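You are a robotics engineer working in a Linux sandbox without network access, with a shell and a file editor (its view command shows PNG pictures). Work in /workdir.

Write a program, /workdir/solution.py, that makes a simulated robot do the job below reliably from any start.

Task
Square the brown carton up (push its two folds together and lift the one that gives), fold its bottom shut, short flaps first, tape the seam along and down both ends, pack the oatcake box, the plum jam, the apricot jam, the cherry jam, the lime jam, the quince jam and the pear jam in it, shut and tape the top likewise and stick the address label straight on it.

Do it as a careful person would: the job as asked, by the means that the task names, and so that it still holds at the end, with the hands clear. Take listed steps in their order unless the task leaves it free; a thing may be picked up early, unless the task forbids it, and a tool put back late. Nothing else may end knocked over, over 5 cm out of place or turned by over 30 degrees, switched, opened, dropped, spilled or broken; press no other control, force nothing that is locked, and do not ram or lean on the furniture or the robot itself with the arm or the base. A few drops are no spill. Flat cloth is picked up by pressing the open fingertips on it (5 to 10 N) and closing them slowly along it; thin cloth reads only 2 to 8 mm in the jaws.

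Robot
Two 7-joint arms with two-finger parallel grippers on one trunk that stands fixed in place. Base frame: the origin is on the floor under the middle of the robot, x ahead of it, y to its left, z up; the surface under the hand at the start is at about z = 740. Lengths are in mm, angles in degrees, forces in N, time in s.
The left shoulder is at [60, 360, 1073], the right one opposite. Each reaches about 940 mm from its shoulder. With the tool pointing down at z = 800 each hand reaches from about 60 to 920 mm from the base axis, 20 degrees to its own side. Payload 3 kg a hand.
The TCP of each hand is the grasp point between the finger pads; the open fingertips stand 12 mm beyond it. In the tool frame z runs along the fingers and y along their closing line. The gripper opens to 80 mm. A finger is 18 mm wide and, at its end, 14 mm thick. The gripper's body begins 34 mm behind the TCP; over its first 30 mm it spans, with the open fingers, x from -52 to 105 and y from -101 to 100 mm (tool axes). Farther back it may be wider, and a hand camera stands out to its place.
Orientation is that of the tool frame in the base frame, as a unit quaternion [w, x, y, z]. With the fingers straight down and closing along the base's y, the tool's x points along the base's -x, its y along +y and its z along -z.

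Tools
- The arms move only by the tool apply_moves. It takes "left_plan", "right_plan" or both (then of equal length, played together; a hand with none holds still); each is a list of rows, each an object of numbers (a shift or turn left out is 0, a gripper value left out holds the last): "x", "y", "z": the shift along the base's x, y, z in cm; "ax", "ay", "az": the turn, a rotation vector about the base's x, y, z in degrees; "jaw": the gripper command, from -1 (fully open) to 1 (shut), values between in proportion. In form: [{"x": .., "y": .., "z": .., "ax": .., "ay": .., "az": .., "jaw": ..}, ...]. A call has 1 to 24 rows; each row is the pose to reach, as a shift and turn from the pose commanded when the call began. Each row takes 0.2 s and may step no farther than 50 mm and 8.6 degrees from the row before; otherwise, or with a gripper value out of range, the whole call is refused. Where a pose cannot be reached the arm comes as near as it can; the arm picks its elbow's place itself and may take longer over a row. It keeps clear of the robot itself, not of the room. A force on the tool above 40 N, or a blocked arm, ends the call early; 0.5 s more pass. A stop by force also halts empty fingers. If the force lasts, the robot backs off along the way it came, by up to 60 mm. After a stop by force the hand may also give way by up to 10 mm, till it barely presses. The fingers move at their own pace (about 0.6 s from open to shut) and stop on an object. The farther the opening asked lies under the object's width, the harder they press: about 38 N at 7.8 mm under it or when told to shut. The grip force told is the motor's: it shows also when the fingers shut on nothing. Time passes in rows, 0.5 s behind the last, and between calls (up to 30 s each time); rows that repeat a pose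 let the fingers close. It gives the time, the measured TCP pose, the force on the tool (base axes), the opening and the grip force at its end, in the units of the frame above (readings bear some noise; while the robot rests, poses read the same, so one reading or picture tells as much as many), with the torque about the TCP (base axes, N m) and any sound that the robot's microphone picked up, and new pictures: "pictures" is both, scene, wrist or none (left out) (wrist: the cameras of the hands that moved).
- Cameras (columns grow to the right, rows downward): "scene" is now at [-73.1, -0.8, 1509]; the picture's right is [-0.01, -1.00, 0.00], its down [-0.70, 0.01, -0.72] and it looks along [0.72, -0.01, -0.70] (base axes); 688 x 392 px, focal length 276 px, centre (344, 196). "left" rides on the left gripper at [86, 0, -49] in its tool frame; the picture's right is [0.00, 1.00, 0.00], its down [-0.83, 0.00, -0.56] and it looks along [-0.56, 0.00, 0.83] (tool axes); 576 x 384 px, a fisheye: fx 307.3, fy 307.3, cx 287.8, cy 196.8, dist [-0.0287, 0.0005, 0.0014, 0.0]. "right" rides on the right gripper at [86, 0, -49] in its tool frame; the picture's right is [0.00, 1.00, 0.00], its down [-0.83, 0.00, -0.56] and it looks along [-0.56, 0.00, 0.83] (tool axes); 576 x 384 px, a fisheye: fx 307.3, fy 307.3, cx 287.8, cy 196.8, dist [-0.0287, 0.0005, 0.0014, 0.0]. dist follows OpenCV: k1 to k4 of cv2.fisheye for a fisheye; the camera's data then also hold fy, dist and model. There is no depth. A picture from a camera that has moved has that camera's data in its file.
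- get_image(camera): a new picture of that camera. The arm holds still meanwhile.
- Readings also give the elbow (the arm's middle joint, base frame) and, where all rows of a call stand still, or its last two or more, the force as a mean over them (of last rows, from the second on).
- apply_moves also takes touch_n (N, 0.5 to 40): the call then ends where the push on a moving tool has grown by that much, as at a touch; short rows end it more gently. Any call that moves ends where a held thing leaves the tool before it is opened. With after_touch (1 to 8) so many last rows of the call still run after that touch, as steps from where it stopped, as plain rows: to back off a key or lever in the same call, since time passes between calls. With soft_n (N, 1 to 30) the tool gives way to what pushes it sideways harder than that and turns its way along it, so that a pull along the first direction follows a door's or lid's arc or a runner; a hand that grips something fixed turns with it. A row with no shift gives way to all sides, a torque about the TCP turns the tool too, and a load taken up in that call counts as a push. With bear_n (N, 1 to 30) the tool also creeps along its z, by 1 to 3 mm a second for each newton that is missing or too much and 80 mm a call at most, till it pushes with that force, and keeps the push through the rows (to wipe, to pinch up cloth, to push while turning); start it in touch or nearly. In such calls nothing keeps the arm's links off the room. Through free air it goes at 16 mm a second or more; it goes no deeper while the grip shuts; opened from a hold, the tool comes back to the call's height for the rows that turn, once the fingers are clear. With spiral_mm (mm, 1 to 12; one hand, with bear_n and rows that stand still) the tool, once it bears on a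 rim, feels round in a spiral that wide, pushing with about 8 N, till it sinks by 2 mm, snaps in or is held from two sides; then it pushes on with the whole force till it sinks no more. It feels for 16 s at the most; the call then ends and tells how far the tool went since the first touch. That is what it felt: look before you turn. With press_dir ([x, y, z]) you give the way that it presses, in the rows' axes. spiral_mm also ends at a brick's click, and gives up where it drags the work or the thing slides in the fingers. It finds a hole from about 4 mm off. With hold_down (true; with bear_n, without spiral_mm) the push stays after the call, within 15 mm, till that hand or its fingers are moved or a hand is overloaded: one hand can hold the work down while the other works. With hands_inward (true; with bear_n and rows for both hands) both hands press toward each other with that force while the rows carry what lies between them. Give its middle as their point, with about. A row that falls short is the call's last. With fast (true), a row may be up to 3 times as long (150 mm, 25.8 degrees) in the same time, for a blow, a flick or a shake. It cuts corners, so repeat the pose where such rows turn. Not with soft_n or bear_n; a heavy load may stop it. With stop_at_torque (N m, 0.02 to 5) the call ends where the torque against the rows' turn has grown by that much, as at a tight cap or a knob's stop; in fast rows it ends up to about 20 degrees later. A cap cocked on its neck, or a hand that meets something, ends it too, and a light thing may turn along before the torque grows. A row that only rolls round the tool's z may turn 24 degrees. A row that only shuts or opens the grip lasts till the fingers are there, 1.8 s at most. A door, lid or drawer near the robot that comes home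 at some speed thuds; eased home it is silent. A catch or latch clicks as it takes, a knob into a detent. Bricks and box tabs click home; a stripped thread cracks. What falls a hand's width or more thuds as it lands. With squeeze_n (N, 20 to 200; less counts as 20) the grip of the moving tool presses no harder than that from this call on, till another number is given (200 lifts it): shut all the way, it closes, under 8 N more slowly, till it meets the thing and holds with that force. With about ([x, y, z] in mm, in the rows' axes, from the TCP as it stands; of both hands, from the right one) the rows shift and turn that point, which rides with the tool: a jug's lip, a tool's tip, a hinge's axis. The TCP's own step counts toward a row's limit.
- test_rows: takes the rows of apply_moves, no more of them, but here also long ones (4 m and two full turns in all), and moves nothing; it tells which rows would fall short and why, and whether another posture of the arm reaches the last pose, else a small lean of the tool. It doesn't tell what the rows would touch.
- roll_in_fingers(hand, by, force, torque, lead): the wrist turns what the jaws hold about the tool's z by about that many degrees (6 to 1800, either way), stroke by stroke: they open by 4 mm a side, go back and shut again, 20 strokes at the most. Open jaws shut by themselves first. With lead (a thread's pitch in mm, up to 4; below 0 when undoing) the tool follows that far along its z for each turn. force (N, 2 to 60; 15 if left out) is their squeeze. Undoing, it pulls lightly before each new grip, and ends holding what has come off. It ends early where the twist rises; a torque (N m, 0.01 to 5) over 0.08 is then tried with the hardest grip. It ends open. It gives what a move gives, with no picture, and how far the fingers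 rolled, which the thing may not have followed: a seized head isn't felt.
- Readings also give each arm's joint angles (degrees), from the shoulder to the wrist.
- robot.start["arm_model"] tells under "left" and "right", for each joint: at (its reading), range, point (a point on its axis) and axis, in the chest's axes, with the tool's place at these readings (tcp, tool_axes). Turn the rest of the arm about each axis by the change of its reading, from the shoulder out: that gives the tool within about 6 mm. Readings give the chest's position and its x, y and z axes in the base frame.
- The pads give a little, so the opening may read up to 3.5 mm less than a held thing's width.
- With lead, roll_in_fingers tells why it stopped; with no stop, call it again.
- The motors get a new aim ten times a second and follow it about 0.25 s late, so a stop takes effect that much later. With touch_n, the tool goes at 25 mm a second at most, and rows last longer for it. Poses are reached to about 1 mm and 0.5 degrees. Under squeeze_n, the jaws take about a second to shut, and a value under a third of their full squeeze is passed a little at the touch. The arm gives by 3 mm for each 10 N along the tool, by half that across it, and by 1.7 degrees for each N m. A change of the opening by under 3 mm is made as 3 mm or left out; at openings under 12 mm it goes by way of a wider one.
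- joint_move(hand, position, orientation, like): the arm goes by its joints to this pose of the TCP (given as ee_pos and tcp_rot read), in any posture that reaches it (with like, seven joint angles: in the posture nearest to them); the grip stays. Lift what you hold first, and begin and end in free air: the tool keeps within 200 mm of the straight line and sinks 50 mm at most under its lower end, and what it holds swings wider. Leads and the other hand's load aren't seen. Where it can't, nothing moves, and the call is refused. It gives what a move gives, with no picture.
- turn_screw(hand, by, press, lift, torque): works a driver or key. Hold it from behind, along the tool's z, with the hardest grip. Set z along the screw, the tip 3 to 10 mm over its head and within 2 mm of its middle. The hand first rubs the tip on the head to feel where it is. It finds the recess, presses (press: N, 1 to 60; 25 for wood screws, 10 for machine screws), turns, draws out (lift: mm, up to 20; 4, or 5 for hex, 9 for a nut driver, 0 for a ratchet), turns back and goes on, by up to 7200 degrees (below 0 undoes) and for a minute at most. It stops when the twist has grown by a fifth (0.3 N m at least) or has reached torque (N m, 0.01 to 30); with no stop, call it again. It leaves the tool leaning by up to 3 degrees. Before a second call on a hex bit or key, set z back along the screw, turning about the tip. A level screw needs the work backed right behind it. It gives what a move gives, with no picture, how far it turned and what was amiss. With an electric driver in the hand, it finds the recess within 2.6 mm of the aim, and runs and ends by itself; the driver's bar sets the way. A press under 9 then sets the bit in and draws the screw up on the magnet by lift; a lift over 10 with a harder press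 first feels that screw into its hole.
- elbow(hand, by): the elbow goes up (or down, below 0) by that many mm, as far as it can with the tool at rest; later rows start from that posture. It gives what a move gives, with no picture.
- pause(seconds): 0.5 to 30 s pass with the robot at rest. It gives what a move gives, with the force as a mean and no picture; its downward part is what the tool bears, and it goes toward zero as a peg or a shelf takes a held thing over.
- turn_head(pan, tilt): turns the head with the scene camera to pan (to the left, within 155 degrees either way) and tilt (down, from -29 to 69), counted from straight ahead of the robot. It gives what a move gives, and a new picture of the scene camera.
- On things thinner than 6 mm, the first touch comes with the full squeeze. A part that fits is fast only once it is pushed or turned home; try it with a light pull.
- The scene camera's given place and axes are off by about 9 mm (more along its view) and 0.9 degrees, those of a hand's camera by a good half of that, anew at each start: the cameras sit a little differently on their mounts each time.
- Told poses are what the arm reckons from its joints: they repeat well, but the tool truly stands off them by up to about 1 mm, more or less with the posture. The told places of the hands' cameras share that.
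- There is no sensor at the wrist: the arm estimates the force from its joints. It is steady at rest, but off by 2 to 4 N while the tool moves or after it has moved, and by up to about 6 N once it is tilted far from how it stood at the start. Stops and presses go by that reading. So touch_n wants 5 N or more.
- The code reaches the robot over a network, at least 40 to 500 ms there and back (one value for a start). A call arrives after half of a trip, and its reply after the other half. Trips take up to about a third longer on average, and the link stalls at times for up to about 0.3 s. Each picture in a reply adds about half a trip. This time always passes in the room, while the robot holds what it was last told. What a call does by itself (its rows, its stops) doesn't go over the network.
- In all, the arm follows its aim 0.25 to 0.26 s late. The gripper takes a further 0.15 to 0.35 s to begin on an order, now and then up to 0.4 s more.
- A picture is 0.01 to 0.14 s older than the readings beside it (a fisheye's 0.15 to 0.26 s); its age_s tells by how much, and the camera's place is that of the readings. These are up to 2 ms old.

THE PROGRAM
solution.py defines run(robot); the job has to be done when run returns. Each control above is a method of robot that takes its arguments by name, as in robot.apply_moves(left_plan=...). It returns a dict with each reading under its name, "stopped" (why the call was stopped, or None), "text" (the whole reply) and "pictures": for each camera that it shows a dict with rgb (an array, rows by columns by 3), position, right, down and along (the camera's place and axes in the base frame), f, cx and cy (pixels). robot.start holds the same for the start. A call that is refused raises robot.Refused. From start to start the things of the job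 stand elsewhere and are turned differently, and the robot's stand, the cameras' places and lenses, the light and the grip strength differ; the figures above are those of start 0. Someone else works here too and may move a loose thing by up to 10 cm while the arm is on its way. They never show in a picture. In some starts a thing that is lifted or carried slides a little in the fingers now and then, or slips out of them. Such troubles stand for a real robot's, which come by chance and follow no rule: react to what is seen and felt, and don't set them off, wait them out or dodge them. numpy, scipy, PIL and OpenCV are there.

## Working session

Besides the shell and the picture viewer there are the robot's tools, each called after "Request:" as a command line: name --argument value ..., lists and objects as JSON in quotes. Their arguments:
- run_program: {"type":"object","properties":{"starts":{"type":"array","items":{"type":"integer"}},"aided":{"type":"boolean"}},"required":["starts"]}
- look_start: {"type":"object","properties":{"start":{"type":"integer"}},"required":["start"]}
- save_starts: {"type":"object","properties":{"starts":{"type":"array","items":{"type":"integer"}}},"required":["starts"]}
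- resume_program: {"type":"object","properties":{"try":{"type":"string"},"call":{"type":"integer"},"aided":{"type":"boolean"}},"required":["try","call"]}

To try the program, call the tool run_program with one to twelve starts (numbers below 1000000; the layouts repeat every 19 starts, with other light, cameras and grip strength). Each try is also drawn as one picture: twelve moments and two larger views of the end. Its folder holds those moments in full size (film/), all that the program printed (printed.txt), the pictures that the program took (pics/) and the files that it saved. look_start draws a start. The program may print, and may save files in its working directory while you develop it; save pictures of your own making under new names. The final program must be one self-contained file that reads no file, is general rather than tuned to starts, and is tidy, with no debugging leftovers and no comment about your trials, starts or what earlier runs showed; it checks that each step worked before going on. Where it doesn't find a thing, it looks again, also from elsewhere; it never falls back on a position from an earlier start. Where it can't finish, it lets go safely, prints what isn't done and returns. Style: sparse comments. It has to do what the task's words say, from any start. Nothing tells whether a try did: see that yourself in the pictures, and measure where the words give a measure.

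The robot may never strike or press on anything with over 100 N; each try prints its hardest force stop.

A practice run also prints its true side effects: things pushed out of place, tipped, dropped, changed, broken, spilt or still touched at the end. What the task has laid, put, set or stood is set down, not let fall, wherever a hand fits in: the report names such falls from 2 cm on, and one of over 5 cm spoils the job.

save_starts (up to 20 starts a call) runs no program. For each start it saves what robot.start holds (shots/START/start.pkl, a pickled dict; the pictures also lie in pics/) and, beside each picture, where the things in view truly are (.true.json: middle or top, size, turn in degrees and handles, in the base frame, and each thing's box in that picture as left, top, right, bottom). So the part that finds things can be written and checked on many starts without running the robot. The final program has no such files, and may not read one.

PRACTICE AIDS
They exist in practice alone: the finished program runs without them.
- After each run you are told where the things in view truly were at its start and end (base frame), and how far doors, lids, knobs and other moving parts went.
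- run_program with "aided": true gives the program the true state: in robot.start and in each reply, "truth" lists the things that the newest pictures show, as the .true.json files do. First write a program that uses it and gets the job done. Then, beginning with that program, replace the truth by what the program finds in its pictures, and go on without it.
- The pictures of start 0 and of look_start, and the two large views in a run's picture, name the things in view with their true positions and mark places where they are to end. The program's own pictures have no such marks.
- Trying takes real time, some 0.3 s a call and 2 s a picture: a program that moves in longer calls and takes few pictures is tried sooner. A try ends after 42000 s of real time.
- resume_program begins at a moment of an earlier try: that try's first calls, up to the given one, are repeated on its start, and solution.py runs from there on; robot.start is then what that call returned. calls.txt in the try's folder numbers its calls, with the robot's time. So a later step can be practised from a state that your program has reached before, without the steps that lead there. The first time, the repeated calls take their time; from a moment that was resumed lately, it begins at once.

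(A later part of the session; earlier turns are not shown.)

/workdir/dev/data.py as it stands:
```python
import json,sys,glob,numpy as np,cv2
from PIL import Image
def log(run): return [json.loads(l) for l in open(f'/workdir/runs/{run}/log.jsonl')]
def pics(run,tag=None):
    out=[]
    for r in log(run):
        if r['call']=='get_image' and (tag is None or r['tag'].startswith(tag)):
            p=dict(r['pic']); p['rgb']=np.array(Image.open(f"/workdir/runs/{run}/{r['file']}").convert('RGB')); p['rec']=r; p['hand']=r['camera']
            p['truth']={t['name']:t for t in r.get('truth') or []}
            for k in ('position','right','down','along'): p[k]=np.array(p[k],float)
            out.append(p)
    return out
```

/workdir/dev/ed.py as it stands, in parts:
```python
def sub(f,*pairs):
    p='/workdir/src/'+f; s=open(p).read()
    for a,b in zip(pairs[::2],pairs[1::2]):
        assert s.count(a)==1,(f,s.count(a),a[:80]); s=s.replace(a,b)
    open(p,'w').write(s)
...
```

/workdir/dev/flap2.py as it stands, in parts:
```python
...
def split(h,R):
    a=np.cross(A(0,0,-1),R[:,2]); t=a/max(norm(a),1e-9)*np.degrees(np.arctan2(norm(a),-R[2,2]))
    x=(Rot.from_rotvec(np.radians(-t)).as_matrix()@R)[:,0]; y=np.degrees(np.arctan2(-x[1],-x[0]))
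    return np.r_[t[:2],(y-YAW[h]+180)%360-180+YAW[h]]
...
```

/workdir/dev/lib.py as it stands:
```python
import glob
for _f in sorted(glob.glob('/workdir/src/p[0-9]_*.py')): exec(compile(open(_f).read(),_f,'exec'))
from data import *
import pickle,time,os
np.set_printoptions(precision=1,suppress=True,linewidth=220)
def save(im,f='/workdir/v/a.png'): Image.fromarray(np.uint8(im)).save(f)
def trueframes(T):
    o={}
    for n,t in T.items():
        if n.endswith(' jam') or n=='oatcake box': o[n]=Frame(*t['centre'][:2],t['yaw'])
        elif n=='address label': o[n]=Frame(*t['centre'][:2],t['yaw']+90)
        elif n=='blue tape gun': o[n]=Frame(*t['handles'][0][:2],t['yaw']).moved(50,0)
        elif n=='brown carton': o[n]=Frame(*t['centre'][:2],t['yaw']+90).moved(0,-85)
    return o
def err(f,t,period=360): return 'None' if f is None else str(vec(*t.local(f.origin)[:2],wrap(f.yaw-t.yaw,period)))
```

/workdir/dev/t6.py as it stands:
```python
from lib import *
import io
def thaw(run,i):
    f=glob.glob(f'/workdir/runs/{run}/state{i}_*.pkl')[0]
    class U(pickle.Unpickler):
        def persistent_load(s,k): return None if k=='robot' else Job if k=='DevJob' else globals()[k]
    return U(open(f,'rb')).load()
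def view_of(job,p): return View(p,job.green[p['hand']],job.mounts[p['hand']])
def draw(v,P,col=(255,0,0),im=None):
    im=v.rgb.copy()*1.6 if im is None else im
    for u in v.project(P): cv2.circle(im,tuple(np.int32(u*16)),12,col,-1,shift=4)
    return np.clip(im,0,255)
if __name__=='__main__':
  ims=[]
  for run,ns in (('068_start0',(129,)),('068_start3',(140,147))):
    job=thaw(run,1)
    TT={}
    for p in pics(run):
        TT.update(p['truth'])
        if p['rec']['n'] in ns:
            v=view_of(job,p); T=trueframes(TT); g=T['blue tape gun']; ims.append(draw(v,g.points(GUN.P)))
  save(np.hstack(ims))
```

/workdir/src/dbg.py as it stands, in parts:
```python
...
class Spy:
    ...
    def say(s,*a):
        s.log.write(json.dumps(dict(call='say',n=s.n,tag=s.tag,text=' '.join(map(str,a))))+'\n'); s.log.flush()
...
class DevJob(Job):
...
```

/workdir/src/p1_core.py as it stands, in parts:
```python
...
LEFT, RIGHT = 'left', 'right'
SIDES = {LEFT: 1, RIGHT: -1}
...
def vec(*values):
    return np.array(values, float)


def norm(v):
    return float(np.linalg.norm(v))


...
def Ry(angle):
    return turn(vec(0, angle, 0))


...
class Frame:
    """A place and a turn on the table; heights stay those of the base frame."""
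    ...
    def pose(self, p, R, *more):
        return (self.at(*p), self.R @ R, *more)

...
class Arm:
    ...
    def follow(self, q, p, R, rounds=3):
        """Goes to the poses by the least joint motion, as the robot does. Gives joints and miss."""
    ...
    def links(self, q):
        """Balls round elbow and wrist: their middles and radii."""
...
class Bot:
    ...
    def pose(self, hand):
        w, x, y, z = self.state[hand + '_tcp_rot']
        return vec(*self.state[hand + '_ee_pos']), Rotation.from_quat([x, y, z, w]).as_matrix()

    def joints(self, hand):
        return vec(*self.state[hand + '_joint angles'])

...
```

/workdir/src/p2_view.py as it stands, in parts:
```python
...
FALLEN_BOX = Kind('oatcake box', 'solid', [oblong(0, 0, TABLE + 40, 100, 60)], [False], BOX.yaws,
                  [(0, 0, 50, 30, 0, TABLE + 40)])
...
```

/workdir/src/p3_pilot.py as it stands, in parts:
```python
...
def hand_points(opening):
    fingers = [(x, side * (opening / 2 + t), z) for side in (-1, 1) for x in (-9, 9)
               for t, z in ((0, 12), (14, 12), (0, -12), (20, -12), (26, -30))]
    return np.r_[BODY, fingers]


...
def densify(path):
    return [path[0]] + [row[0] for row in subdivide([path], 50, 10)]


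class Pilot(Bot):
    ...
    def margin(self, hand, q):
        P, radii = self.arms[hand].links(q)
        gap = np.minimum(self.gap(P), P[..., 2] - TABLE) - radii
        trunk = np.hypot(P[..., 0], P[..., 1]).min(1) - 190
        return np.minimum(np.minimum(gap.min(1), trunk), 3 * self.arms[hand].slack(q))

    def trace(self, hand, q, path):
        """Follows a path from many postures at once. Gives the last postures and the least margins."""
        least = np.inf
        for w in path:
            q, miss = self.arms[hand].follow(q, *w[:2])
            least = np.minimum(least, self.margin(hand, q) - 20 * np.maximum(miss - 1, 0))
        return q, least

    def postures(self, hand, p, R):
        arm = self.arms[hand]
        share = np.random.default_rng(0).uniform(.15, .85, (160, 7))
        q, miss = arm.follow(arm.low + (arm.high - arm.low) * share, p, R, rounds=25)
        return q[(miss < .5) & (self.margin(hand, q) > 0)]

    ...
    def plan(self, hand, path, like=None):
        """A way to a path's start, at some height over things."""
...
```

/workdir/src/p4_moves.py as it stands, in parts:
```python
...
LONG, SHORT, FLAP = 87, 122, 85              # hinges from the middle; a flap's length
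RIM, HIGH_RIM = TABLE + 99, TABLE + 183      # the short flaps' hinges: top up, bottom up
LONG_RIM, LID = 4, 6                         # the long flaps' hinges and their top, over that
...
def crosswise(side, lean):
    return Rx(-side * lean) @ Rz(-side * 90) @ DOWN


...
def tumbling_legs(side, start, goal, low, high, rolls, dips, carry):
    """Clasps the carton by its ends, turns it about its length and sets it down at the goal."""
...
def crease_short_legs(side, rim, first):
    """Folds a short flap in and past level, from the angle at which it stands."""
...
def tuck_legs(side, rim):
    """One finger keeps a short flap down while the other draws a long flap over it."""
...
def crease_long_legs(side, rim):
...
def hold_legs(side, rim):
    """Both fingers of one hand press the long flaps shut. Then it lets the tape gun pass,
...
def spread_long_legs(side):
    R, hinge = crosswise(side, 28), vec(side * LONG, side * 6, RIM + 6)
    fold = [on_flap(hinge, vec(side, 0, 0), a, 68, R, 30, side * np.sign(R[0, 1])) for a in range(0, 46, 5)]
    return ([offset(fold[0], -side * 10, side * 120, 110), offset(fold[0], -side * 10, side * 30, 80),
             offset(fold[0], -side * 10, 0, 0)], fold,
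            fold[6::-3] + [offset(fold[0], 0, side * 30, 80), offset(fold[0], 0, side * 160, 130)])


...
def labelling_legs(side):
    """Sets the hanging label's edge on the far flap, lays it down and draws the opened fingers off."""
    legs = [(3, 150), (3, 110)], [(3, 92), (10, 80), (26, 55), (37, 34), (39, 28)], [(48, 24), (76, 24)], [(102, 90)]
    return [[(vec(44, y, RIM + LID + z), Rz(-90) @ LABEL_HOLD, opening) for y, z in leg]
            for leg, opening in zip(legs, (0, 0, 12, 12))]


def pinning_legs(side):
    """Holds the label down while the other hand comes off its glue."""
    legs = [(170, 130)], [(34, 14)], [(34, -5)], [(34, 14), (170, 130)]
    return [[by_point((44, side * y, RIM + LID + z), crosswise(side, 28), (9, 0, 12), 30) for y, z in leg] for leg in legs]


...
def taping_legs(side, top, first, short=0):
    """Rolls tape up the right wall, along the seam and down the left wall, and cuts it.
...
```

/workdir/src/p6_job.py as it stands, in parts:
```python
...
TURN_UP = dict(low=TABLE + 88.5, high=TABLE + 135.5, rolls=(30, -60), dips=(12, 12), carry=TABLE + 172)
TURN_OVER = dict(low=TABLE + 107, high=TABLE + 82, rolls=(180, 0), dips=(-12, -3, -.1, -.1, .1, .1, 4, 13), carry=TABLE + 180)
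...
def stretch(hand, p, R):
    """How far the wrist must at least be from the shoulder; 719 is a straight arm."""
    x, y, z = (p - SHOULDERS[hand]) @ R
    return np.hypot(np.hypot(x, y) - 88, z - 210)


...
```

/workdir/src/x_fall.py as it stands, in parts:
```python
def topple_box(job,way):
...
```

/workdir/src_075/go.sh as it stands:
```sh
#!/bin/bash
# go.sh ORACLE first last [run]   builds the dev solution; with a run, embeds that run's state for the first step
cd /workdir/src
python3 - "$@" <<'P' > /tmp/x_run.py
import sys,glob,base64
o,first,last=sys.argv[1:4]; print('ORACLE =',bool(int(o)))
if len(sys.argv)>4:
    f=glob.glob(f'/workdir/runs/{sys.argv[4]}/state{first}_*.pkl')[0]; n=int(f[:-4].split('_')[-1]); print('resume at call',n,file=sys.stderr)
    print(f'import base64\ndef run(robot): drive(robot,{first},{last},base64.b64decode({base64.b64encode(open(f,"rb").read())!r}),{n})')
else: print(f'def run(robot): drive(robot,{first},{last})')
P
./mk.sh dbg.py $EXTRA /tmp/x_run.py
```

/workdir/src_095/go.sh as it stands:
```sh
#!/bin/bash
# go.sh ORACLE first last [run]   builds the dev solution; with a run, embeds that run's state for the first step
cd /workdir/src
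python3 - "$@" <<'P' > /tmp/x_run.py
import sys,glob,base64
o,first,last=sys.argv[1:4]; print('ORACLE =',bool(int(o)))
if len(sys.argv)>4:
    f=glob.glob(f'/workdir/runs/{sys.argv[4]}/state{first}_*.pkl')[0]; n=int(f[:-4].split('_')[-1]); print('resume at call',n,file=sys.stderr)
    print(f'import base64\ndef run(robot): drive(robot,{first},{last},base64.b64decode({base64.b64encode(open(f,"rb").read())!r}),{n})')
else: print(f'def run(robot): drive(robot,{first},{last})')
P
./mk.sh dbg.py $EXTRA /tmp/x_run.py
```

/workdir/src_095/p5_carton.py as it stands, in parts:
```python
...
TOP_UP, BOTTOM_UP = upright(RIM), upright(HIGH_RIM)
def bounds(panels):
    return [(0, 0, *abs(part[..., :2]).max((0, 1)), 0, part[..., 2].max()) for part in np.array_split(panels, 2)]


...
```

```bash
cd /workdir/dev; python3 lg.py 103_start53 258 274 | cut -c1-260; cat ../src/p4_moves.py
```

```text
258 apply tumble:1703>play:237 l[702 110 975]F[-2 -7 0]w73 r[642 -228 975]F[4 -1 2]w72 
258 STEP 7 spreading the top flaps wall 232
259 apply inspect:1327>travel:792>play:237 l[710 151 1008]F[-2 -4 1]w80 r[634 -270 1009]F[2 0 2]w80 
260 apply inspect:1327>travel:792>play:237 l[716 187 1038]F[0 -2 1]w80 r[628 -306 1038]F[-1 1 -1]w80 
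261 pause inspect:1328>look:1234>rest:257 l[716 187 1038]F[0 -2 1]w80 r[628 -305 1038]F[-1 1 0]w80 
262 get_i spread:1794>inspect:1328>look:1235  
263 get_i spread:1794>inspect:1328>look:1235  
263 CARTON top 2 guess (672.0, -59.2, -10.2) [0, 0, 0, 0] got (672.4, -59.0, -10.8) [0, 0, 0, 0] 0.75 true (672.0, -59.0, -10.4) [0, 0, 0, 1] [89.9]
264 apply begin:1624>travel:792>play:237 l[691 39 1032]F[0 0 0]w62 r[654 -158 1032]F[0 1 0]w60 
265 apply spread:1796>perform:1637>play:237 l[692 40 922]F[2 -2 0]w62 r[653 -158 922]F[-2 1 -1]w60 
266 apply spread:1796>perform:1637>play:237 l[708 127 829]F[0 -2 4]w62 r[637 -245 829]F[1 2 3]w60 
267 apply spread:1796>perform:1637>play:237 l[703 99 989]F[0 -2 0]w62 r[642 -217 989]F[0 1 -1]w60 
268 apply inspect:1327>travel:792>play:237 l[719 187 1038]F[1 -3 0]w80 r[626 -304 1038]F[-1 -1 0]w80 
269 pause inspect:1328>look:1234>rest:257 l[720 187 1038]F[1 -3 0]w80 r[626 -304 1038]F[-1 -1 0]w80 
270 get_i spread:1794>inspect:1328>look:1235  
271 get_i spread:1794>inspect:1328>look:1235  
271 CARTON top 2 guess (672.4, -59.0, -10.8) [-58, -58, 0, 0] got (672.7, -57.8, -11.1) [-60, -58, 0, 0] 0.72 true (672.5, -58.5, -10.7) [-59, -58, 0, 1] [89.9]
272 apply draw_back:796>travel:792>play:237 l[560 300 1080]F[1 -1 1]w80 r[626 -304 1038]F[0 1 2]w80 
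272 FAIL spread:1799>perform:1635>begin:1624>travel:787>require:31 Trouble('no safe way for the arm')
273 get_i   
274 get_i   
# ---------------------------------------------------------------- manoeuvres, in the carton's frame
# Its seam runs along y. A manoeuvre gives one hand's legs, each a list of waypoints.

LONG, SHORT, FLAP = 87, 122, 85              # hinges from the middle; a flap's length
RIM, HIGH_RIM = TABLE + 99, TABLE + 183      # the short flaps' hinges: top up, bottom up
LONG_RIM, LID = 4, 6                         # the long flaps' hinges and their top, over that


def lengthwise(side, lean):
    return Rx(-side * lean) @ DOWN


def crosswise(side, lean):
    return Rx(-side * lean) @ Rz(-side * 90) @ DOWN


def level(side, roll, dip):
    return Ry(-roll) @ tool((0, -side * cos(dip), -sin(dip)), (0, 0, 1))


def by_point(place, R, point, *opening):
    """The waypoint that brings a point of the tool to a place."""
    return (vec(*place) - R @ point, R, *opening)


def offset(waypoint, *shift):
    return (waypoint[0] + shift, *waypoint[1:])


def on_flap(hinge, way, angle, reach, R, opening, finger=0):
    """A fingertip behind a flap that has folded by an angle toward a way."""
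    along, behind = way * sin(angle) + UP * cos(angle), UP * sin(angle) - way * cos(angle)
    lead = np.clip(-8 * behind @ R, -1, 1)
    point = vec(9 * lead[0], finger * (opening / 2 + 7) + 7 * lead[1], 12)
    return by_point(hinge + along * reach + 2 * behind, R, point, opening)


def opening_legs(side, first, slide, sunk=10):
    """Pushes the two folds together and lifts the right one, from the angle at which the walls stand.
    On the way the hands slide the carton by (x, y, yaw)."""
    def left(angle, push):
        lean = np.interp(angle, (16, 30, 50, 80), (-8, 10, 10, 33))
        depth = np.interp(lean, (-8, 10), (6, 0))
        y = 205 - 110 * (1 - cos(angle)) + 3 * sin(angle) - push
        return by_point((0, y, TABLE + 1 + 18 * sin(max(lean, 10)) + depth * .8), crosswise(1, lean), (-9, 0, 12 - depth), 48)

    def right(angle, push):
        lean = np.interp(angle, (40, 88), (0, -40))
        depth = np.interp(angle, (0, 40, 50, 88), (7, 4, 8, 10))
        y = -35 - 110 * (1 - cos(angle)) - 170 * cos(angle) - 4 * sin(angle) + push
        z = TABLE + np.interp(angle, (0, 5, 40, 50), (11, 5, -1, 3)) + 170 * sin(angle)
        return by_point((0, y, z), crosswise(-1, lean), (-9.5, 0, 12 - depth), 48)

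    def at(angle, push=None):
        push = np.interp(angle, (8, 16, 40, 50), (14, 9, 5, 2)) if push is None else push
        return offset((left if side > 0 else right)(angle, push), 0, 25 * (1 - cos(first)), 0)

    def slid(waypoints, share=1):
        return [Frame(*vec(*slide) * share).pose(*w) for w in waypoints]

    def beyond(angle, y, z):
        return offset(top[-1], 0, 170 * (cos(102) - cos(angle)) + y, 170 * (sin(angle) - sin(102)) + z)

    beside = at(first, -14)
    top = [offset(at(88), 0, y * (side < 0), z * (side < 0)) for y, z in ((12, 0), (26, -2))]
    lift = [slid([at(a)], ramp(a, 30, 88))[0] for a in (5, 8, 12, 16, 22, 30, 40, 50, 60, 70, 80, 88) if a > first]
    if side > 0:
        clear = [offset(top[-1], 0, y, z) for y, z in ((45, 4), (90, 60), (90, 150))]
        rest = clear, clear[-1:], clear[-1:], clear[-1:]
    else:
        rest = (top[-1:], [beyond(a, 0, -sunk - 8 * ramp(a, 102, 120)) for a in range(105, 121, 5)],
                [beyond(a, 0, -sunk - 8) for a in range(125, 141, 5)],
                [beyond(a, -14, 4) for a in range(130, 94, -5)] + [beyond(95, -74, 64)])
    return ([offset(beside, 0, 0, 110), offset(beside, 0, 0, 50)], [offset(beside, 0, 0, 20), beside, at(first)],
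            lift + slid(top), *map(slid, rest))


def clasp(side, frame, z, roll, dip, half=115):
    """A hand's fingertips on the carton's end wall."""
    edge = 9 * np.sign(dip)
    return frame.pose(*by_point(vec(0, side * half, z) + Ry(-roll) @ vec(0, 0, edge), level(side, roll, dip), (edge, 0, 12), 72))


def tumbling_legs(side, start, goal, low, high, rolls, dips, carry):
    """Clasps the carton by its ends, turns it about its length and sets it down at the goal."""
    def at(share, z, half=115):
        frame = Frame(*(start.origin + (goal.origin - start.origin) * share)[:2], start.yaw + (goal.yaw - start.yaw) * share)
        return clasp(side, frame, z, np.interp(share, (0, 1), rolls), np.interp(share, np.linspace(0, 1, len(dips)), dips), half)

    return ([at(0, low + 150, 155), at(0, low + 80, 152)], [at(0, low + 20, 150), at(0, low, 140)],
            [at(0, low, 128), at(0, low, 118)],
            [at(share, carry) for share in np.linspace(0, 1, 13)] + [at(1, high + 8)], [at(1, high), at(1, high, 132)],
            [at(1, high + 20, 150), at(1, high + 150, 158)])


def crease_short_legs(side, rim, first):
    """Folds a short flap in and past level, from the angle at which it stands."""
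    R, hinge, way = lengthwise(side, 12), vec(10, side * SHORT, rim), vec(0, -side, 0)
    fold = [on_flap(hinge, way, a, np.interp(a, (0, 45, 90, 135), (58, 52, 36, 28)), R, 80, -side) for a in range(0, 106, 7)]
    lead = [offset(fold[0], 0, side * (FLAP * sin(-a) + min(5, -a / 4)), FLAP * (cos(a) - 1)) for a in np.arange(first, 0, 8)]
    start = (lead + fold)[0]
    return ([offset(start, 0, side * 30, 130), offset(start, 0, side * 15, 0)], lead + fold,
            fold[-2:-9:-2] + [offset(fold[-8], 0, side * 40, 110)])


def tuck_legs(side, rim):
    """One finger keeps a short flap down while the other draws a long flap over it."""
    end = -side

    def at(y, z, roll, opening):
        R = level(side, end * roll, 20)
        point = (-9, -end * np.sign(R[0, 1]) * (opening / 2 + 14), 12)
        return by_point((end * 29, side * y, rim + z), R, point, opening)

    def astride(angle):
        reach, roll = 58 - .22 * angle, angle
        for _ in range(4):
            out = 2 + 11.5 * abs(sin(angle - roll))
            d = vec(LONG - 29 - reach * sin(angle) + out * cos(angle), 8 + reach * cos(angle) + out * sin(angle))
            span = np.sqrt(d @ d - 11.5 ** 2)
            roll = bearing(d) - bearing((span, 11.5))
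        return at(95, -11, roll, span - 14)

    pinch = [at(95, -11, roll, 80) for roll in (18, 22, 26, 30, 34)]
    for angle in (0, 5, 10, 15, 20, 25, 30, 35, 40, 46, 52, 58, 64, 70, 76):
        pinch += [(*pinch[-1][:2], astride(angle)[2]), astride(angle)]
    ease = [offset(w, 0, 0, 1.5 * i) for i, w in enumerate(pinch[-6:-19:-2], 1)]
    return ([at(165, 170, 15, 80), at(160, 32, 15, 80)],
            [at(140, 32, 15, 80), at(97, 30, 15, 80), at(96, 0, 15, 80), at(95, -11, 15, 80)], pinch, ease,
            [offset(ease[-1], 0, 0, 17), offset(ease[-1], 0, side * 45, 22)], [offset(ease[-1], 0, side * 70, 120)])


def crease_long_legs(side, rim):
    end = -side
    R, hinge = crosswise(side, 28), vec(end * LONG, side * 6, rim + LONG_RIM)
    fold = [on_flap(hinge, vec(-end, 0, 0), a, 62, R, 50, -end * np.sign(R[0, 1])) for a in range(5, 91, 5)]
    return ([offset(fold[0], 0, side * 90, 80), offset(fold[0], end * 4, side * 20, 45), offset(fold[0], end * 4, 0, 0)],
            fold, [offset(fold[-1], end * 8, 0, 22), offset(fold[-1], end * 28, 0, 50)],
            [offset(fold[-1], end * 30, side * 20, 80), offset(fold[-1], end * 30, side * 150, 130)])


def hold_legs(side, rim):
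    """Both fingers of one hand press the long flaps shut. Then it lets the tape gun pass,
    and steadies the carton on the taped end."""
    top = rim + LID

    def at(angle):
        x, z = LONG - 67 * sin(angle) + 2 * cos(angle), 67 * cos(angle) + 2 * sin(angle)
        return by_point((0, side * 70, rim + LONG_RIM + z), crosswise(side, 28), (9, 0, 12), min(80, 2 * x))

    shut, R = [at(a) for a in range(45, 91, 5)], crosswise(side, 2)
    stay, over = by_point((0, -side * 45, top), R, (9, 0, 12)), (vec(-35, side * 45, top + 290), R)
    aside = (vec(-45, side * 410, top + 300), R)
    return ([offset(shut[0], 0, 0, 60), offset(shut[0], 0, 0, 8)], shut + [offset(shut[-1], 0, 0, -d) for d in (2, 4)],
            [offset(shut[-1], 0, 0, 8)],
            [(*offset(shut[-1], 0, side * 30, 48)[:2], 80), (vec(-15, side * 270, top + 150), crosswise(side, 20)), aside],
            [over, offset(stay, -20, side * 15, 175)], [offset(stay, 0, 0, 20)], [offset(stay, 0, 0, -4)],
            [offset(stay, -10, side * 8, 120), over], [offset(aside, 0, side * 30, 20)])


def spread_short_legs(side):
    R, hinge = crosswise(side, 8), vec(0, side * SHORT, RIM + 2)
    fold = [on_flap(hinge, vec(0, side, 0), a, np.interp(a, (0, 30, 90), (68, 66, 62)), R, 60) for a in np.linspace(0, 115, 18)]
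    return ([offset(fold[0], 0, -side * 12, 110), offset(fold[0], 0, -side * 12, 0)], fold,
            fold[15:6:-2] + [offset(fold[7], 0, 0, 90)])


def spread_long_legs(side):
    R, hinge = crosswise(side, 28), vec(side * LONG, side * 6, RIM + 6)
    fold = [on_flap(hinge, vec(side, 0, 0), a, 68, R, 30, side * np.sign(R[0, 1])) for a in range(0, 46, 5)]
    return ([offset(fold[0], -side * 10, side * 120, 110), offset(fold[0], -side * 10, side * 30, 80),
             offset(fold[0], -side * 10, 0, 0)], fold,
            fold[6::-3] + [offset(fold[0], 0, side * 30, 80), offset(fold[0], 0, side * 160, 130)])


LABEL_HOLD = tool((1, 0, -1), (0, 1, 0))


def peeling_legs():
    """In the label's frame: scoops up its free end and, once the fingers have shut, peels it off its stand."""
    legs = [(-95, 90), (-85, 30)], [(-85, 8), (-55, 6), (-46, 12), (-40, 20)], [(-50, 30)], [(-80, 150)]
    return [[(vec(x, 0, LABEL_TOP + z), LABEL_HOLD) for x, z in leg] for leg in legs]


def labelling_legs(side):
    """Sets the hanging label's edge on the far flap, lays it down and draws the opened fingers off."""
    legs = [(3, 150), (3, 110)], [(3, 92), (10, 80), (26, 55), (37, 34), (39, 28)], [(48, 24), (76, 24)], [(102, 90)]
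    return [[(vec(44, y, RIM + LID + z), Rz(-90) @ LABEL_HOLD, opening) for y, z in leg]
            for leg, opening in zip(legs, (0, 0, 12, 12))]


def pinning_legs(side):
    """Holds the label down while the other hand comes off its glue."""
    legs = [(170, 130)], [(34, 14)], [(34, -5)], [(34, 14), (170, 130)]
    return [[by_point((44, side * y, RIM + LID + z), crosswise(side, 28), (9, 0, 12), 30) for y, z in leg] for leg in legs]


ROLLER = vec(183, -31, 0)
GUN_UPRIGHT = tool((1, 0, 0), (0, 0, 1)) @ DOWN.T
GUN_HOLD = Ry(7) @ DOWN
GUN_HANGS = vec(570, -20, 1220), GUN_UPRIGHT @ GUN_HOLD


def trimming_legs(side):
    """The tape gun sags in the fingers as it is lifted. The other hand pushes its head back till it hangs plumb."""
    legs = [(140, 190), (140, 30)], [(40, 30)], [(64, 30), (64, 220)]
    return [[(GUN_HANGS[0] + (x, side * y, -135), level(side, 0, 12), 0) for x, y in leg] for leg in legs]


def taping_legs(side, top, first, short=0):
    """Rolls tape up the right wall, along the seam and down the left wall, and cuts it.
    The gun leans along each push, since the fingers bear little twist. A far lean is for a weak grip,
    which gives way, so the roller then keeps moving into the wall."""
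    def at(y, z, lean):
        G = Rx(lean) @ GUN_UPRIGHT
        return vec(0, y, top + z) + G @ (vec(short, 0, 0) - ROLLER), G @ GUN_HOLD

    give = ramp(first, 36, 50)
    low, last = 6 * give - 55, -66 - 9 * give
    legs = ([(-165, 100, 8), (-165, 70, 18)], [(-165, low, first)], [(-142, low, first), (-130 - 2 * give, low, first)],
            [(3 * give - 130, -30, first), (5 * give - 130, -6, first), (-134, 4, 20), (-134, 11, 14),
             (-128, 15, 8), (-114, 15, 8), (-108, 12, 8)],
            [(-22, 12, 8)], [(30, 12.3, -20), (116, 12.3, -35), (118, 11.5, -66)],
            [(y, z, last) for y, z in ((124, 11), (129, 11), (136, 9), (141, 3), (142, -8), (137, -11), (131, -17))],
            [(129, -24, last), (129 - 4 * give, -57, last)],
            [(130, -57, -36), (170, -57, -45)], [(170, 100, -30), (-120, 120, -10)])
    return [[at(*w) for w in leg] for leg in legs]
```

```bash
cd /workdir/dev; cat > t78.py <<'E'
from t6 import *
run='103_start53'
job=thaw(run,7); bot=job.bot
rs={r['n']:r for r in log(run) if 'right_ee_pos' in r}
job.carton.frame=Frame(672.7,-57.8,-11.1); job.carton.blocks=bounds(TOP_UP([-60,-58,0,0]))
for n in 269,272:
  bot.state=rs[n]; bot.aim={h:bot.pose(h) for h in SIDES}
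  for hand in SIDES:
    path=[job.carton.frame.pose(*w) for w in sum(spread_long_legs(SIDES[hand]),[])]
    w=bot.plan(hand,path); print(n,hand,bot.joints(hand),round(w.margin,1),round(w.plain,1),len(w.arc),len(w.postures),[round(stretch(hand,*p[:2])) for p in path])
    if n==272 and hand==LEFT:
      Q=bot.postures(hand,*path[0][:2]); M=bot.trace(hand,Q,densify(path))[1]; print(len(Q), np.sort(M)[::-1][:8]); q=Q[M.argmax()][None]
      for i,wp in enumerate(densify(path)):
        q,miss=bot.arms[hand].follow(q,*wp[:2]); P,radii=bot.arms[hand].links(q)
        print(i,wp[0],q[0],miss.round(1),bot.margin(hand,q).round(1))
E
python3 t78.py; cat t59.py; cat fake.py | head -70
```

```text
269 left [-14.1  27.9  31.1  90.2   0.2  64.1 -87.2] -41.6 -41.6 0 0 [658, 664, 663, 673, 679, 686, 692, 697, 703, 708, 713, 717, 722, 708, 692, 673, 674, 670]
269 right [-17.7   4.3  20.3 119.7  15.   54.  -85.5] 84.5 84.5 0 0 [462, 492, 498, 489, 486, 482, 479, 474, 470, 465, 461, 457, 454, 465, 479, 489, 483, 448]
272 left [-14.9  -8.6  20.9 126.5   3.9  61.5   4.1] -41.6 -41.6 0 0 [658, 664, 663, 673, 679, 686, 692, 697, 703, 708, 713, 717, 722, 708, 692, 673, 674, 670]
126 [-41.6 -41.6 -41.6 -41.6 -41.7 -41.7 -41.7 -41.8]
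0 [ 743.2   62.5 1033.6] [ -4.8  40.6  32.1  74.8   8.2  65.  -84.4] [0.] [128.3]
1 [ 734.5   18.4 1018.6] [ -0.9  42.6  32.1  74.    7.1  62.2 -81.4] [0.] [126.1]
2 [ 725.9  -25.8 1003.6] [  3.4  45.4  31.7  71.9   5.9  60.  -78.3] [0.] [119.8]
3 [723.  -40.5 963.6] [  5.   48.5  31.1  72.7   5.2  56.  -78.4] [0.] [122.1]
4 [720.1 -55.2 923.6] [  6.9  52.2  30.4  72.3   4.4  52.5 -78.4] [0.] [91.2]
5 [729.9 -57.2 923.6] [  7.9  54.3  29.9  68.1   3.9  54.4 -78.3] [0.] [91.2]
6 [735.2 -60.9 924.9] [  8.8  55.8  29.6  65.1   3.6  55.8 -77.9] [0.] [91.4]
7 [740.5 -64.5 925.7] [  9.8  57.4  29.3  61.8   3.2  57.3 -77.6] [0.] [89.5]
8 [745.7 -68.1 925.9] [ 10.8  59.2  29.   58.3   2.9  58.8 -77.4] [0.] [79.]
9 [751.3 -69.5 924.4] [ 11.6  61.   28.8  54.9   2.6  60.3 -77.3] [0.] [68.6]
10 [756.7 -70.5 922.3] [ 12.5  63.1  28.5  51.1   2.3  61.8 -77.3] [0.] [57.4]
11 [762.  -71.6 919.7] [ 13.6  65.4  28.2  46.9   2.   63.6 -77.3] [0.] [44.7]
12 [767.  -72.5 916.7] [ 14.8  68.1  27.9  41.8   1.6  65.7 -77.3] [0.] [29.4]
13 [771.7 -73.5 913.2] [ 16.5  72.   27.5  34.6   1.3  68.7 -77.4] [0.1] [7.8]
14 [776.1 -74.3 909.3] [ 18.4  76.1  27.3  27.    0.9  71.7 -77.4] [2.3] [-15.1]
15 [762.  -71.6 919.7] [ 13.4  64.9  28.   47.8   2.   63.4 -77.3] [2.7] [47.5]
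16 [745.7 -68.1 925.9] [ 10.8  59.1  29.   58.3   3.   58.8 -77.4] [0.] [79.]
17 [729.9 -57.2 923.6] [  7.9  54.3  29.9  68.1   4.   54.4 -78.3] [0.] [91.2]
18 [732.8 -42.4 963.6] [  6.1  50.7  30.6  68.5   4.6  57.9 -78.2] [0.] [109.6]
19 [ 735.7  -27.7 1003.6] [  4.6  47.7  31.1  67.7   5.2  61.9 -78. ] [0.] [107.1]
20 [ 744.    14.8 1020.3] [  0.4  44.9  31.5  69.7   6.3  64.  -80.8] [0.] [113.2]
21 [ 752.4   57.3 1036.9] [ -3.4  42.9  31.7  70.4   7.3  66.9 -83.6] [0.] [115.1]
22 [ 760.7   99.8 1053.6] [ -6.8  41.5  31.6  69.7   7.9  70.2 -86.2] [0.] [113.]
272 right [-17.7   4.3  20.3 119.7  15.   54.  -85.5] 84.5 84.5 0 0 [462, 492, 498, 489, 486, 482, 479, 474, 470, 465, 461, 457, 454, 465, 479, 489, 483, 448]
from t6 import *
for f in Frame(672,-59,-10.2),Frame(679,-66,-12.7),Frame(679,-66,-7.7),Frame(617,-1,-6),Frame(622,-29,-10):
    print(f.x,f.y)
    for name,legs,h in (('hold',hold_legs(1,HIGH_RIM),LEFT),('tape',taping_legs(-1,HIGH_RIM+LID,36),RIGHT),('tape50',taping_legs(-1,HIGH_RIM+LID,50),RIGHT),('tapetop',taping_legs(-1,RIM+LID,50),RIGHT)):
        print('  ',name,[[round(stretch(h,*f.pose(*w)[:2])) for w in leg[-3:]] for leg in legs])
# offline kinematic dry run of the whole job on a saved layout
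from lib import *
import sys,traceback
class Refused(Exception): pass
class FakeRobot:
    Refused=Refused
    def __init__(s,n):
        s.start=pickle.load(open(f'/workdir/shots/{n}/start.pkl','rb')); s.st={k:v for k,v in s.start.items() if k!='pictures'}
        ch=vec(*s.start['chest position']); s.arms={h:Arm(s.start['arm_model'][h],ch) for h in SIDES}
        s.q={h:vec(*s.st[h+'_joint angles'])[None] for h in SIDES}; s.aim={}
        for h in SIDES:
            w,x,y,z=s.st[h+'_tcp_rot']; s.aim[h]=vec(*s.st[h+'_ee_pos']),Rotation.from_quat([x,y,z,w]).as_matrix()
        s.t=0; s.n=0; s.job=None; s.minw={h:0 for h in SIDES}; s.warn=[]
    def out(s,text=''):
        for h in SIDES:
            p,R=s.aim[h]; x,y,z,w=Rotation.from_matrix(R).as_quat()
            s.st[h+'_ee_pos']=list(p); s.st[h+'_tcp_rot']=[w,x,y,z]; s.st[h+'_joint angles']=list(s.q[h][0])
        s.st['left_contact_force']=[0,15,9]; s.st['right_contact_force']=[0,-15,0]
        s.n+=1; return {**s.st,'text':text,'stopped':None,'pictures':{}}
    def where(s): return '>'.join(f'{x.name}:{x.lineno}' for x in traceback.extract_stack() if ('p6_' in x.filename or x.name=='travel' and 'p3_' in x.filename) and x.name not in('<lambda>','<genexpr>','handle','errand','begin'))
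    def apply_moves(s,left_plan=None,right_plan=None,**o):
        text=''; plans={h:p for h,p in ((LEFT,left_plan),(RIGHT,right_plan)) if p}; base=dict(s.aim); n=len(next(iter(plans.values()))); assert 1<=n<=24
        for i in range(n):
            for h,plan in plans.items():
                r=plan[i]; p=base[h][0]+10*vec(r['x'],r['y'],r['z']); R=turn(vec(r['ax'],r['ay'],r['az']))@base[h][1]
                assert norm(p-s.aim[h][0])<50.01 and norm(rotvec(R@s.aim[h][1].T))<8.61,'row too long'
                s.q[h],miss=s.arms[h].follow(s.q[h],p,R,4); s.aim[h]=p,R
                if miss[0]>8: s.warn.append(f'miss {miss[0]:.0f} {h} {s.where()}')
                m=s.job.bot.margin(h,s.q[h])[0]
                if m<0: s.warn.append(f'links {m:.0f} {why(s.job.bot,h,s.q[h][0],None)[0]} {h} {s.where()}')
                s.st[h+'_gripper_width']=max(40*(1-r['jaw']),s.minw[h] if r['jaw']>.99 else 0)
            P={h:s.aim[h][0]+hand_points(s.st[h+'_gripper_width'])@s.aim[h][1].T for h in SIDES}
            d=np.linalg.norm(P[LEFT][:,None]-P[RIGHT],axis=2).min()
            if d<12: s.warn.append(f'hands {d:.0f} {s.where()}')
            for h in plans:
                for t in s.job.bot.things:
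                    if t is not s.job.carton and t is not s.target and t.gap(P[h]).min()<3: s.warn.append(f'near {t.name} {t.gap(P[h]).min():.0f} {h} {s.where()}')
        s.t+=.2*n+.8; return s.out(text)
    def joint_move(s,hand,position,orientation,like):
        w,x,y,z=orientation; s.aim[hand]=vec(*position),Rotation.from_quat([x,y,z,w]).as_matrix()
        s.q[hand],_=s.arms[hand].follow(vec(*like)[None],*s.aim[hand],10); s.t+=5; s.jm=getattr(s,'jm',0)+1; return s.out()
    def elbow(s,hand,by): s.warn.append('elbow '+s.where()); return s.out()
    def pause(s,seconds): s.t+=seconds; return s.out()
    target=None
def layout(n):
    T={}
    for f in glob.glob(f'/workdir/shots/{n}/pics/*.true.json'):
        for t in json.load(open(f))['things']: T[t['name']]=t
    return T
exec(open('/workdir/dev/fakejob.py').read())
def dry(n,last=99):
    r=FakeRobot(n); job=FakeJob(r); r.job=job; job.n=n; res=[]
    for i,(name,step) in enumerate(job.steps()):
        if i>last: break
        t=time.time()
        try: step()
        except Exception as e:
            res.append(f"FAIL {name} {'>'.join(f'{x.name}:{x.lineno}' for x in traceback.extract_tb(e.__traceback__)[1:])} {e}"); break
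    seen={}
    for w in [w for w in r.warn if not(w.startswith('hands') and int(w.split()[1])>=5)]: seen.setdefault(' '.join(x for x in w.split() if not x.lstrip('-').isdigit()),w)
    return f"{n}: t={r.t:.0f} calls={r.n} jm={getattr(r,'jm',0)} moved={getattr(job,'puts',0)} "+'\n    '.join(res+list(seen.values())[:8])
if __name__=='__main__':
    from multiprocessing import Pool
    ns=list(map(int,sys.argv[1:])) or range(19)
    with Pool(min(len(ns),os.cpu_count())) as p:
        for o in p.imap(dry,ns): print(o,flush=True)
```

```bash
cd /workdir/dev; python3 - <<'E'
from data import *
import os,collections
D=collections.defaultdict(set)
for run in sorted(os.listdir('/workdir/runs')):
    if run<'075': continue
    try: L=log(run)
    except Exception: continue
    s=int(run.split('start')[1])
    for r in L:
        if r['call']=='say' and r['text'].startswith('THINGS'): D[s%19].add((s,)+tuple(round(float(x)) for x in r['text'].split('table')[1].split()))
for k in sorted(D): print(k,sorted(D[k])[:5])
E
cat > t79.py <<'E'
from t6 import *
M={'cshortB':lambda s:crease_short_legs(s,HIGH_RIM,-2),'cshortT':lambda s:crease_short_legs(s,RIM,-60),'tuckB':lambda s:tuck_legs(s,HIGH_RIM),'tuckT':lambda s:tuck_legs(s,RIM),
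'clongB':lambda s:crease_long_legs(s,HIGH_RIM),'clongT':lambda s:crease_long_legs(s,RIM),'holdB':lambda s:hold_legs(s,HIGH_RIM) if s>0 else taping_legs(-1,HIGH_RIM+LID,50),'holdT':lambda s:hold_legs(s,RIM) if s>0 else taping_legs(-1,RIM+LID,50),
'sshort':spread_short_legs,'slong':spread_long_legs,'label':lambda s:labelling_legs(s) if s>0 else pinning_legs(s)}
for name,legs in M.items():
    print('%8s'%name,[[round(max(stretch(h,*f.pose(*w)[:2]) for w in sum(legs(s),[]))) for h,s in SIDES.items()] for f in (Frame(672,-59,-10.2),Frame(682,-67,-13),Frame(682,-67,-7),Frame(682,-30,-6),Frame(682,-30,-9),Frame(617,-1,-6))])
for name,how in ('up',TURN_UP),('over',TURN_OVER):
    print('%8s'%name,[[round(max(stretch(h,*w[:2]) for w in sum(tumbling_legs(s,f,f,**how),[]))) for h,s in SIDES.items()] for f in (Frame(672,-59,-10.2),Frame(682,-67,-13),Frame(682,-67,-7),Frame(682,-30,-6),Frame(682,-30,-9),Frame(617,-1,-6))])
E
python3 t79.py
```

```text
0 [(19, 525, -15, 0, 600), (57, 525, -15, 0, 600)]
1 [(1, 530, -15, 0, 600), (20, 530, -17, 0, 598), (39, 530, -18, 0, 603), (58, 525, -17, 0, 598)]
2 [(2, 524, -14, -1, 600), (21, 525, -15, 0, 600), (40, 528, -13, 0, 599), (59, 524, -9, -1, 600)]
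3 [(22, 530, -15, 0, 600), (41, 530, -12, 0, 602), (60, 530, -15, 0, 600)]
4 [(4, 530, 38, 0, 598), (23, 530, 33, 0, 598), (61, 530, 35, 0, 600)]
6 [(6, 525, -15, 0, 600), (44, 525, -15, 0, 600), (63, 525, -20, 0, 600)]
7 [(7, 525, -12, 0, 603), (26, 530, -12, 0, 598), (45, 525, -17, 0, 598), (64, 525, -12, 0, 598)]
8 [(8, 530, 85, 0, 600), (27, 530, 85, 0, 600), (46, 525, 88, 0, 601)]
9 [(9, 530, -12, 0, 598), (47, 525, -17, 0, 598), (66, 530, -18, 0, 602)]
10 [(10, 523, -14, -1, 600), (29, 525, -12, 0, 602), (48, 530, -18, 0, 602)]
11 [(30, 580, 85, 0, 600), (49, 580, 83, 0, 598)]
12 [(12, 523, -11, -1, 599), (50, 525, -13, 0, 598)]
13 [(32, 530, 87, 0, 602), (51, 525, 85, 0, 600)]
14 [(14, 530, 35, 0, 600), (33, 530, 35, 0, 600), (52, 530, 37, 0, 602)]
15 [(15, 580, 35, 0, 600), (34, 580, 35, 0, 600), (53, 580, 35, 0, 600)]
16 [(16, 525, -15, 0, 600), (54, 524, -15, 0, 600)]
17 [(17, 530, 38, 0, 602), (36, 530, 35, 0, 600), (55, 530, 35, 0, 600)]
18 [(18, 525, -15, 0, 600), (56, 525, -15, 0, 600)]
 cshortB [[647, 545], [670, 543], [644, 567], [633, 574], [645, 562], [569, 520]]
 cshortT [[613, 519], [637, 519], [615, 536], [599, 547], [610, 539], [530, 494]]
   tuckB [[606, 537], [633, 533], [599, 563], [589, 569], [605, 554], [522, 508]]
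   tuckT [[620, 552], [646, 549], [614, 577], [603, 583], [619, 569], [538, 524]]
  clongB [[566, 659], [583, 659], [575, 676], [556, 687], [560, 679], [485, 634]]
  clongT [[566, 652], [582, 653], [575, 667], [556, 679], [560, 672], [485, 627]]
   holdB [[698, 702], [711, 715], [710, 687], [690, 710], [692, 725], [631, 695]]
   holdT [[674, 714], [685, 728], [689, 700], [668, 723], [666, 737], [598, 708]]
  sshort [[632, 550], [650, 552], [637, 564], [621, 576], [627, 570], [553, 527]]
   slong [[720, 498], [738, 501], [725, 508], [708, 522], [714, 519], [637, 476]]
   label [[652, 569], [672, 571], [656, 584], [640, 596], [648, 590], [569, 545]]
      up [[653, 531], [681, 525], [644, 559], [635, 563], [654, 546], [572, 501]]
    over [[619, 503], [646, 498], [611, 529], [602, 534], [619, 519], [539, 475]]
```

```bash
cd /workdir/dev; cat > e.py <<'E'
from ed import *
sub('p4_moves.py',
"""    R, hinge = crosswise(side, 28), vec(side * LONG, side * 6, RIM + 6)
""","""    R, hinge = Ry(-10 * (side > 0)) @ crosswise(side, 28), vec(side * LONG, side * 6, RIM + 6)
""")
E
python3 e.py; python3 t79.py | grep slong; python3 - <<'E'
from t6 import *
for f in Frame(672,-59,-10.2),Frame(682,-67,-13):
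  print([[round(stretch(LEFT,*f.pose(*w)[:2])) for w in leg] for leg in hold_legs(1,HIGH_RIM)])
  print([[round(stretch(RIGHT,*f.pose(*w)[:2])) for w in leg] for leg in taping_legs(-1,RIM+LID,50)])
  print([[round(stretch(RIGHT,*f.pose(*w)[:2])) for w in leg] for leg in taping_legs(-1,RIM+LID,36)])
L,Rr=(sum(spread_long_legs(s),[]) for s in (1,-1))
print([round(np.linalg.norm((a[0]+hand_points(30)@a[1].T)[:,None]-(b[0]+hand_points(30)@b[1].T),axis=2).min()) for a,b in zip(L,Rr)])
E
cd ../src; cat > x_box.py <<'E'
exec_=None
_pack=DevJob.pack
def pack(job):
    topple_box(job,WAY); job.robot.say('TOPPLED',job.box.kind is FALLEN_BOX); print('toppled',job.box.kind is FALLEN_BOX); _pack(job)
DevJob.pack=pack; WAY=1
E
sed -n '1,/job.look_for(hand,box))/p' x_fall.py | cat - x_box.py > /tmp/x_box.py; EXTRA=/tmp/x_box.py ./go.sh 0 7 99 103_start53
```

```text
   slong [[689, 498], [707, 501], [696, 508], [678, 522], [684, 519], [607, 476]]
[[622, 611], [610, 609, 609, 608, 608, 607, 606, 606, 605, 605, 605, 604], [605], [605, 610, 664], [698, 696], [681], [678], [690, 698], [680]]
[[354, 343], [357], [361, 364], [358, 352, 353, 357, 365, 371, 374], [418], [508, 609, 675], [695, 700, 706, 711, 714, 711, 707], [707, 711], [632, 687], [641, 397]]
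[[354, 343], [353], [358, 361], [354, 349, 353, 357, 365, 371, 374], [418], [508, 609, 675], [680, 685, 691, 696, 699, 695, 691], [691, 698], [632, 687], [641, 397]]
[[642, 631], [630, 630, 629, 628, 628, 627, 626, 626, 625, 625, 625, 625], [626], [627, 636, 690], [711, 707], [691], [688], [700, 711], [706]]
[[352, 340], [353], [358, 361], [355, 349, 352, 357, 366, 372, 376], [424], [518, 621, 688], [709, 713, 719, 725, 728, 724, 720], [720, 724], [645, 700], [654, 400]]
[[352, 340], [349], [356, 359], [352, 347, 352, 357, 366, 372, 376], [424], [518, 621, 688], [694, 698, 704, 710, 712, 708, 704], [704, 711], [645, 700], [654, 400]]
[206, 41, 6, 3, 11, 7, 5, 14, 21, 18, 21, 28, 25, 18, 5, 3, 52, 289]resume at call 258
```

```bash
cd /workdir/dev; cat > e.py <<'E'
from ed import *
sub('p4_moves.py',
"""    R, hinge = Ry(-10 * (side > 0)) @ crosswise(side, 28), vec(side * LONG, side * 6, RIM + 6)
""","""    R, hinge = Ry(-10 * (side > 0)) @ crosswise(side, 28), vec(side * LONG, side * 14, RIM + 6)
""")
E
python3 e.py; python3 t79.py | grep slong; python3 - <<'E'
from t6 import *
L,Rr=(sum(spread_long_legs(s),[]) for s in (1,-1))
print([round(np.linalg.norm((a[0]+hand_points(30)@a[1].T)[:,None]-(b[0]+hand_points(30)@b[1].T),axis=2).min()) for a,b in zip(L,Rr)])
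E
cd ../src; EXTRA=/tmp/x_box.py ./go.sh 0 7 99 103_start53
```

```text
   slong [[687, 494], [705, 497], [693, 505], [676, 519], [682, 515], [604, 471]]
[222, 52, 18, 15, 17, 9, 13, 22, 29, 27, 30, 34, 32, 27, 13, 15, 66, 304]resume at call 258
```

Request:
resume_program --try "103_start53" --call 258 --aided true

```text
start 53: the program ran to its end; ended at 679 s after 35 calls; force stops 1, the hardest at 40 N; side effects: none; picture: runs/104_start53/film.png
truly, at the start (base frame, mm): oatcake box middle [783.0, 423.0, 770.0], turned 158.0 degrees; brown carton inside top [652.0, 97.0, 828.0], turned -78.0 degrees; plum jam middle [661.0, 293.0, 772.0], turned 42.0 degrees; apricot jam middle [663.0, 401.0, 772.0], turned 167.0 degrees; cherry jam middle [781.0, 303.0, 772.0], turned -119.0 degrees; lime jam middle [650.0, -226.0, 772.0], turned 106.0 degrees; quince jam middle [674.0, -336.0, 772.0], turned 67.0 degrees; pear jam middle [736.0, -227.0, 772.0], turned -77.0 degrees; address label middle [941.0, 284.0, 815.0], turned -77.0 degrees; brown carton back bottom flap middle [638.0, -79.0, 752.0], turned to 0.0 degrees (shut 90.0, open 0.0); brown carton back wall middle [730.0, -60.0, 752.0], turned to 178.0 degrees (shut 90.0, open 0.0); brown carton left bottom flap middle [600.0, 122.0, 749.0], turned to 0.0 degrees (shut 90.0, open 0.0); brown carton back top flap middle [822.0, -41.0, 752.0], turned to 0.0 degrees (shut 90.0, open 0.0); brown carton front bottom flap middle [603.0, 87.0, 742.0], turned to 0.0 degrees (shut 90.0, open 0.0); brown carton left wall middle [688.0, 140.0, 749.0], turned to 2.0 degrees (shut 90.0, open 0.0); blue tape gun middle [906.0, -331.0, 769.0], turned 9.0 degrees
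truly, at the end (base frame, mm): brown carton middle [756.0, -76.0, 792.0], turned -104.0 degrees; oatcake box middle [773.0, 528.0, 760.0], turned 174.0 degrees; brown carton inside top [671.0, -56.0, 748.0], turned -104.0 degrees; plum jam middle [686.0, 514.0, 772.0], turned 42.0 degrees; apricot jam middle [663.0, 401.0, 772.0], turned 167.0 degrees; cherry jam middle [733.0, 322.0, 772.0], turned -119.0 degrees; lime jam middle [638.0, -445.0, 772.0], turned 106.0 degrees; quince jam middle [782.0, -456.0, 772.0], turned 37.0 degrees; pear jam middle [711.0, -480.0, 772.0], turned -77.0 degrees; address label middle [941.0, 284.0, 815.0], turned -77.0 degrees; brown carton right top flap middle [634.0, -210.0, 862.0], turned to -58.2 degrees (shut 90.0, open 0.0); brown carton right wall middle [643.0, -174.0, 792.0], turned to 89.9 degrees (shut 90.0, open 0.0); label feeder middle [966.0, 290.0, 777.0], turned -77.0 degrees; brown carton front top flap middle [769.0, -80.0, 884.0], turned to -19.1 degrees (shut 90.0, open 0.0); brown carton back top flap middle [575.0, -33.0, 884.0], turned to -16.6 degrees (shut 90.0, open 0.0); brown carton back wall middle [587.0, -36.0, 792.0], turned to 90.1 degrees (shut 90.0, open 0.0)
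truly, parts that move: brown carton back bottom flap turns from 90 (shut) to 0 (open) degrees: 0 at the start, 0 to 90.3 on the way, 90.2 at the end; brown carton back wall turns from 90 (shut) to 0 (open) degrees: 178 at the start, 90.1 to 178 on the way, 90.1 at the end; brown carton left bottom flap turns from 90 (shut) to 0 (open) degrees: 0 at the start, 0 to 90 on the way, 89.9 at the end; brown carton back top flap turns from 90 (shut) to 0 (open) degrees: 0 at the start, -38.5 to 0.9 on the way, -16.6 at the end; brown carton front bottom flap turns from 90 (shut) to 0 (open) degrees: 0 at the start, 0 to 90.3 on the way, 90.2 at the end; brown carton left wall turns from 90 (shut) to 0 (open) degrees: 2 at the start, 2 to 89.9 on the way, 89.9 at the end; brown carton right bottom flap turns from 90 (shut) to 0 (open) degrees: 86.8 at the start, 86.6 to 90 on the way, 89.9 at the end; brown carton right wall turns from 90 (shut) to 0 (open) degrees: 89.9 at the start, 89.9 to 89.9 on the way, 89.9 at the end
FAIL 8 packing 291 pack:2037>topple_box:2033>handle:1462>errand:2031>shift:267>play:237>send:251>check_stop:263 Stopped('stopped in row 3 (left hand): the force on the tool passed its limit at 40 N (the readings are from after the stop)')
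```

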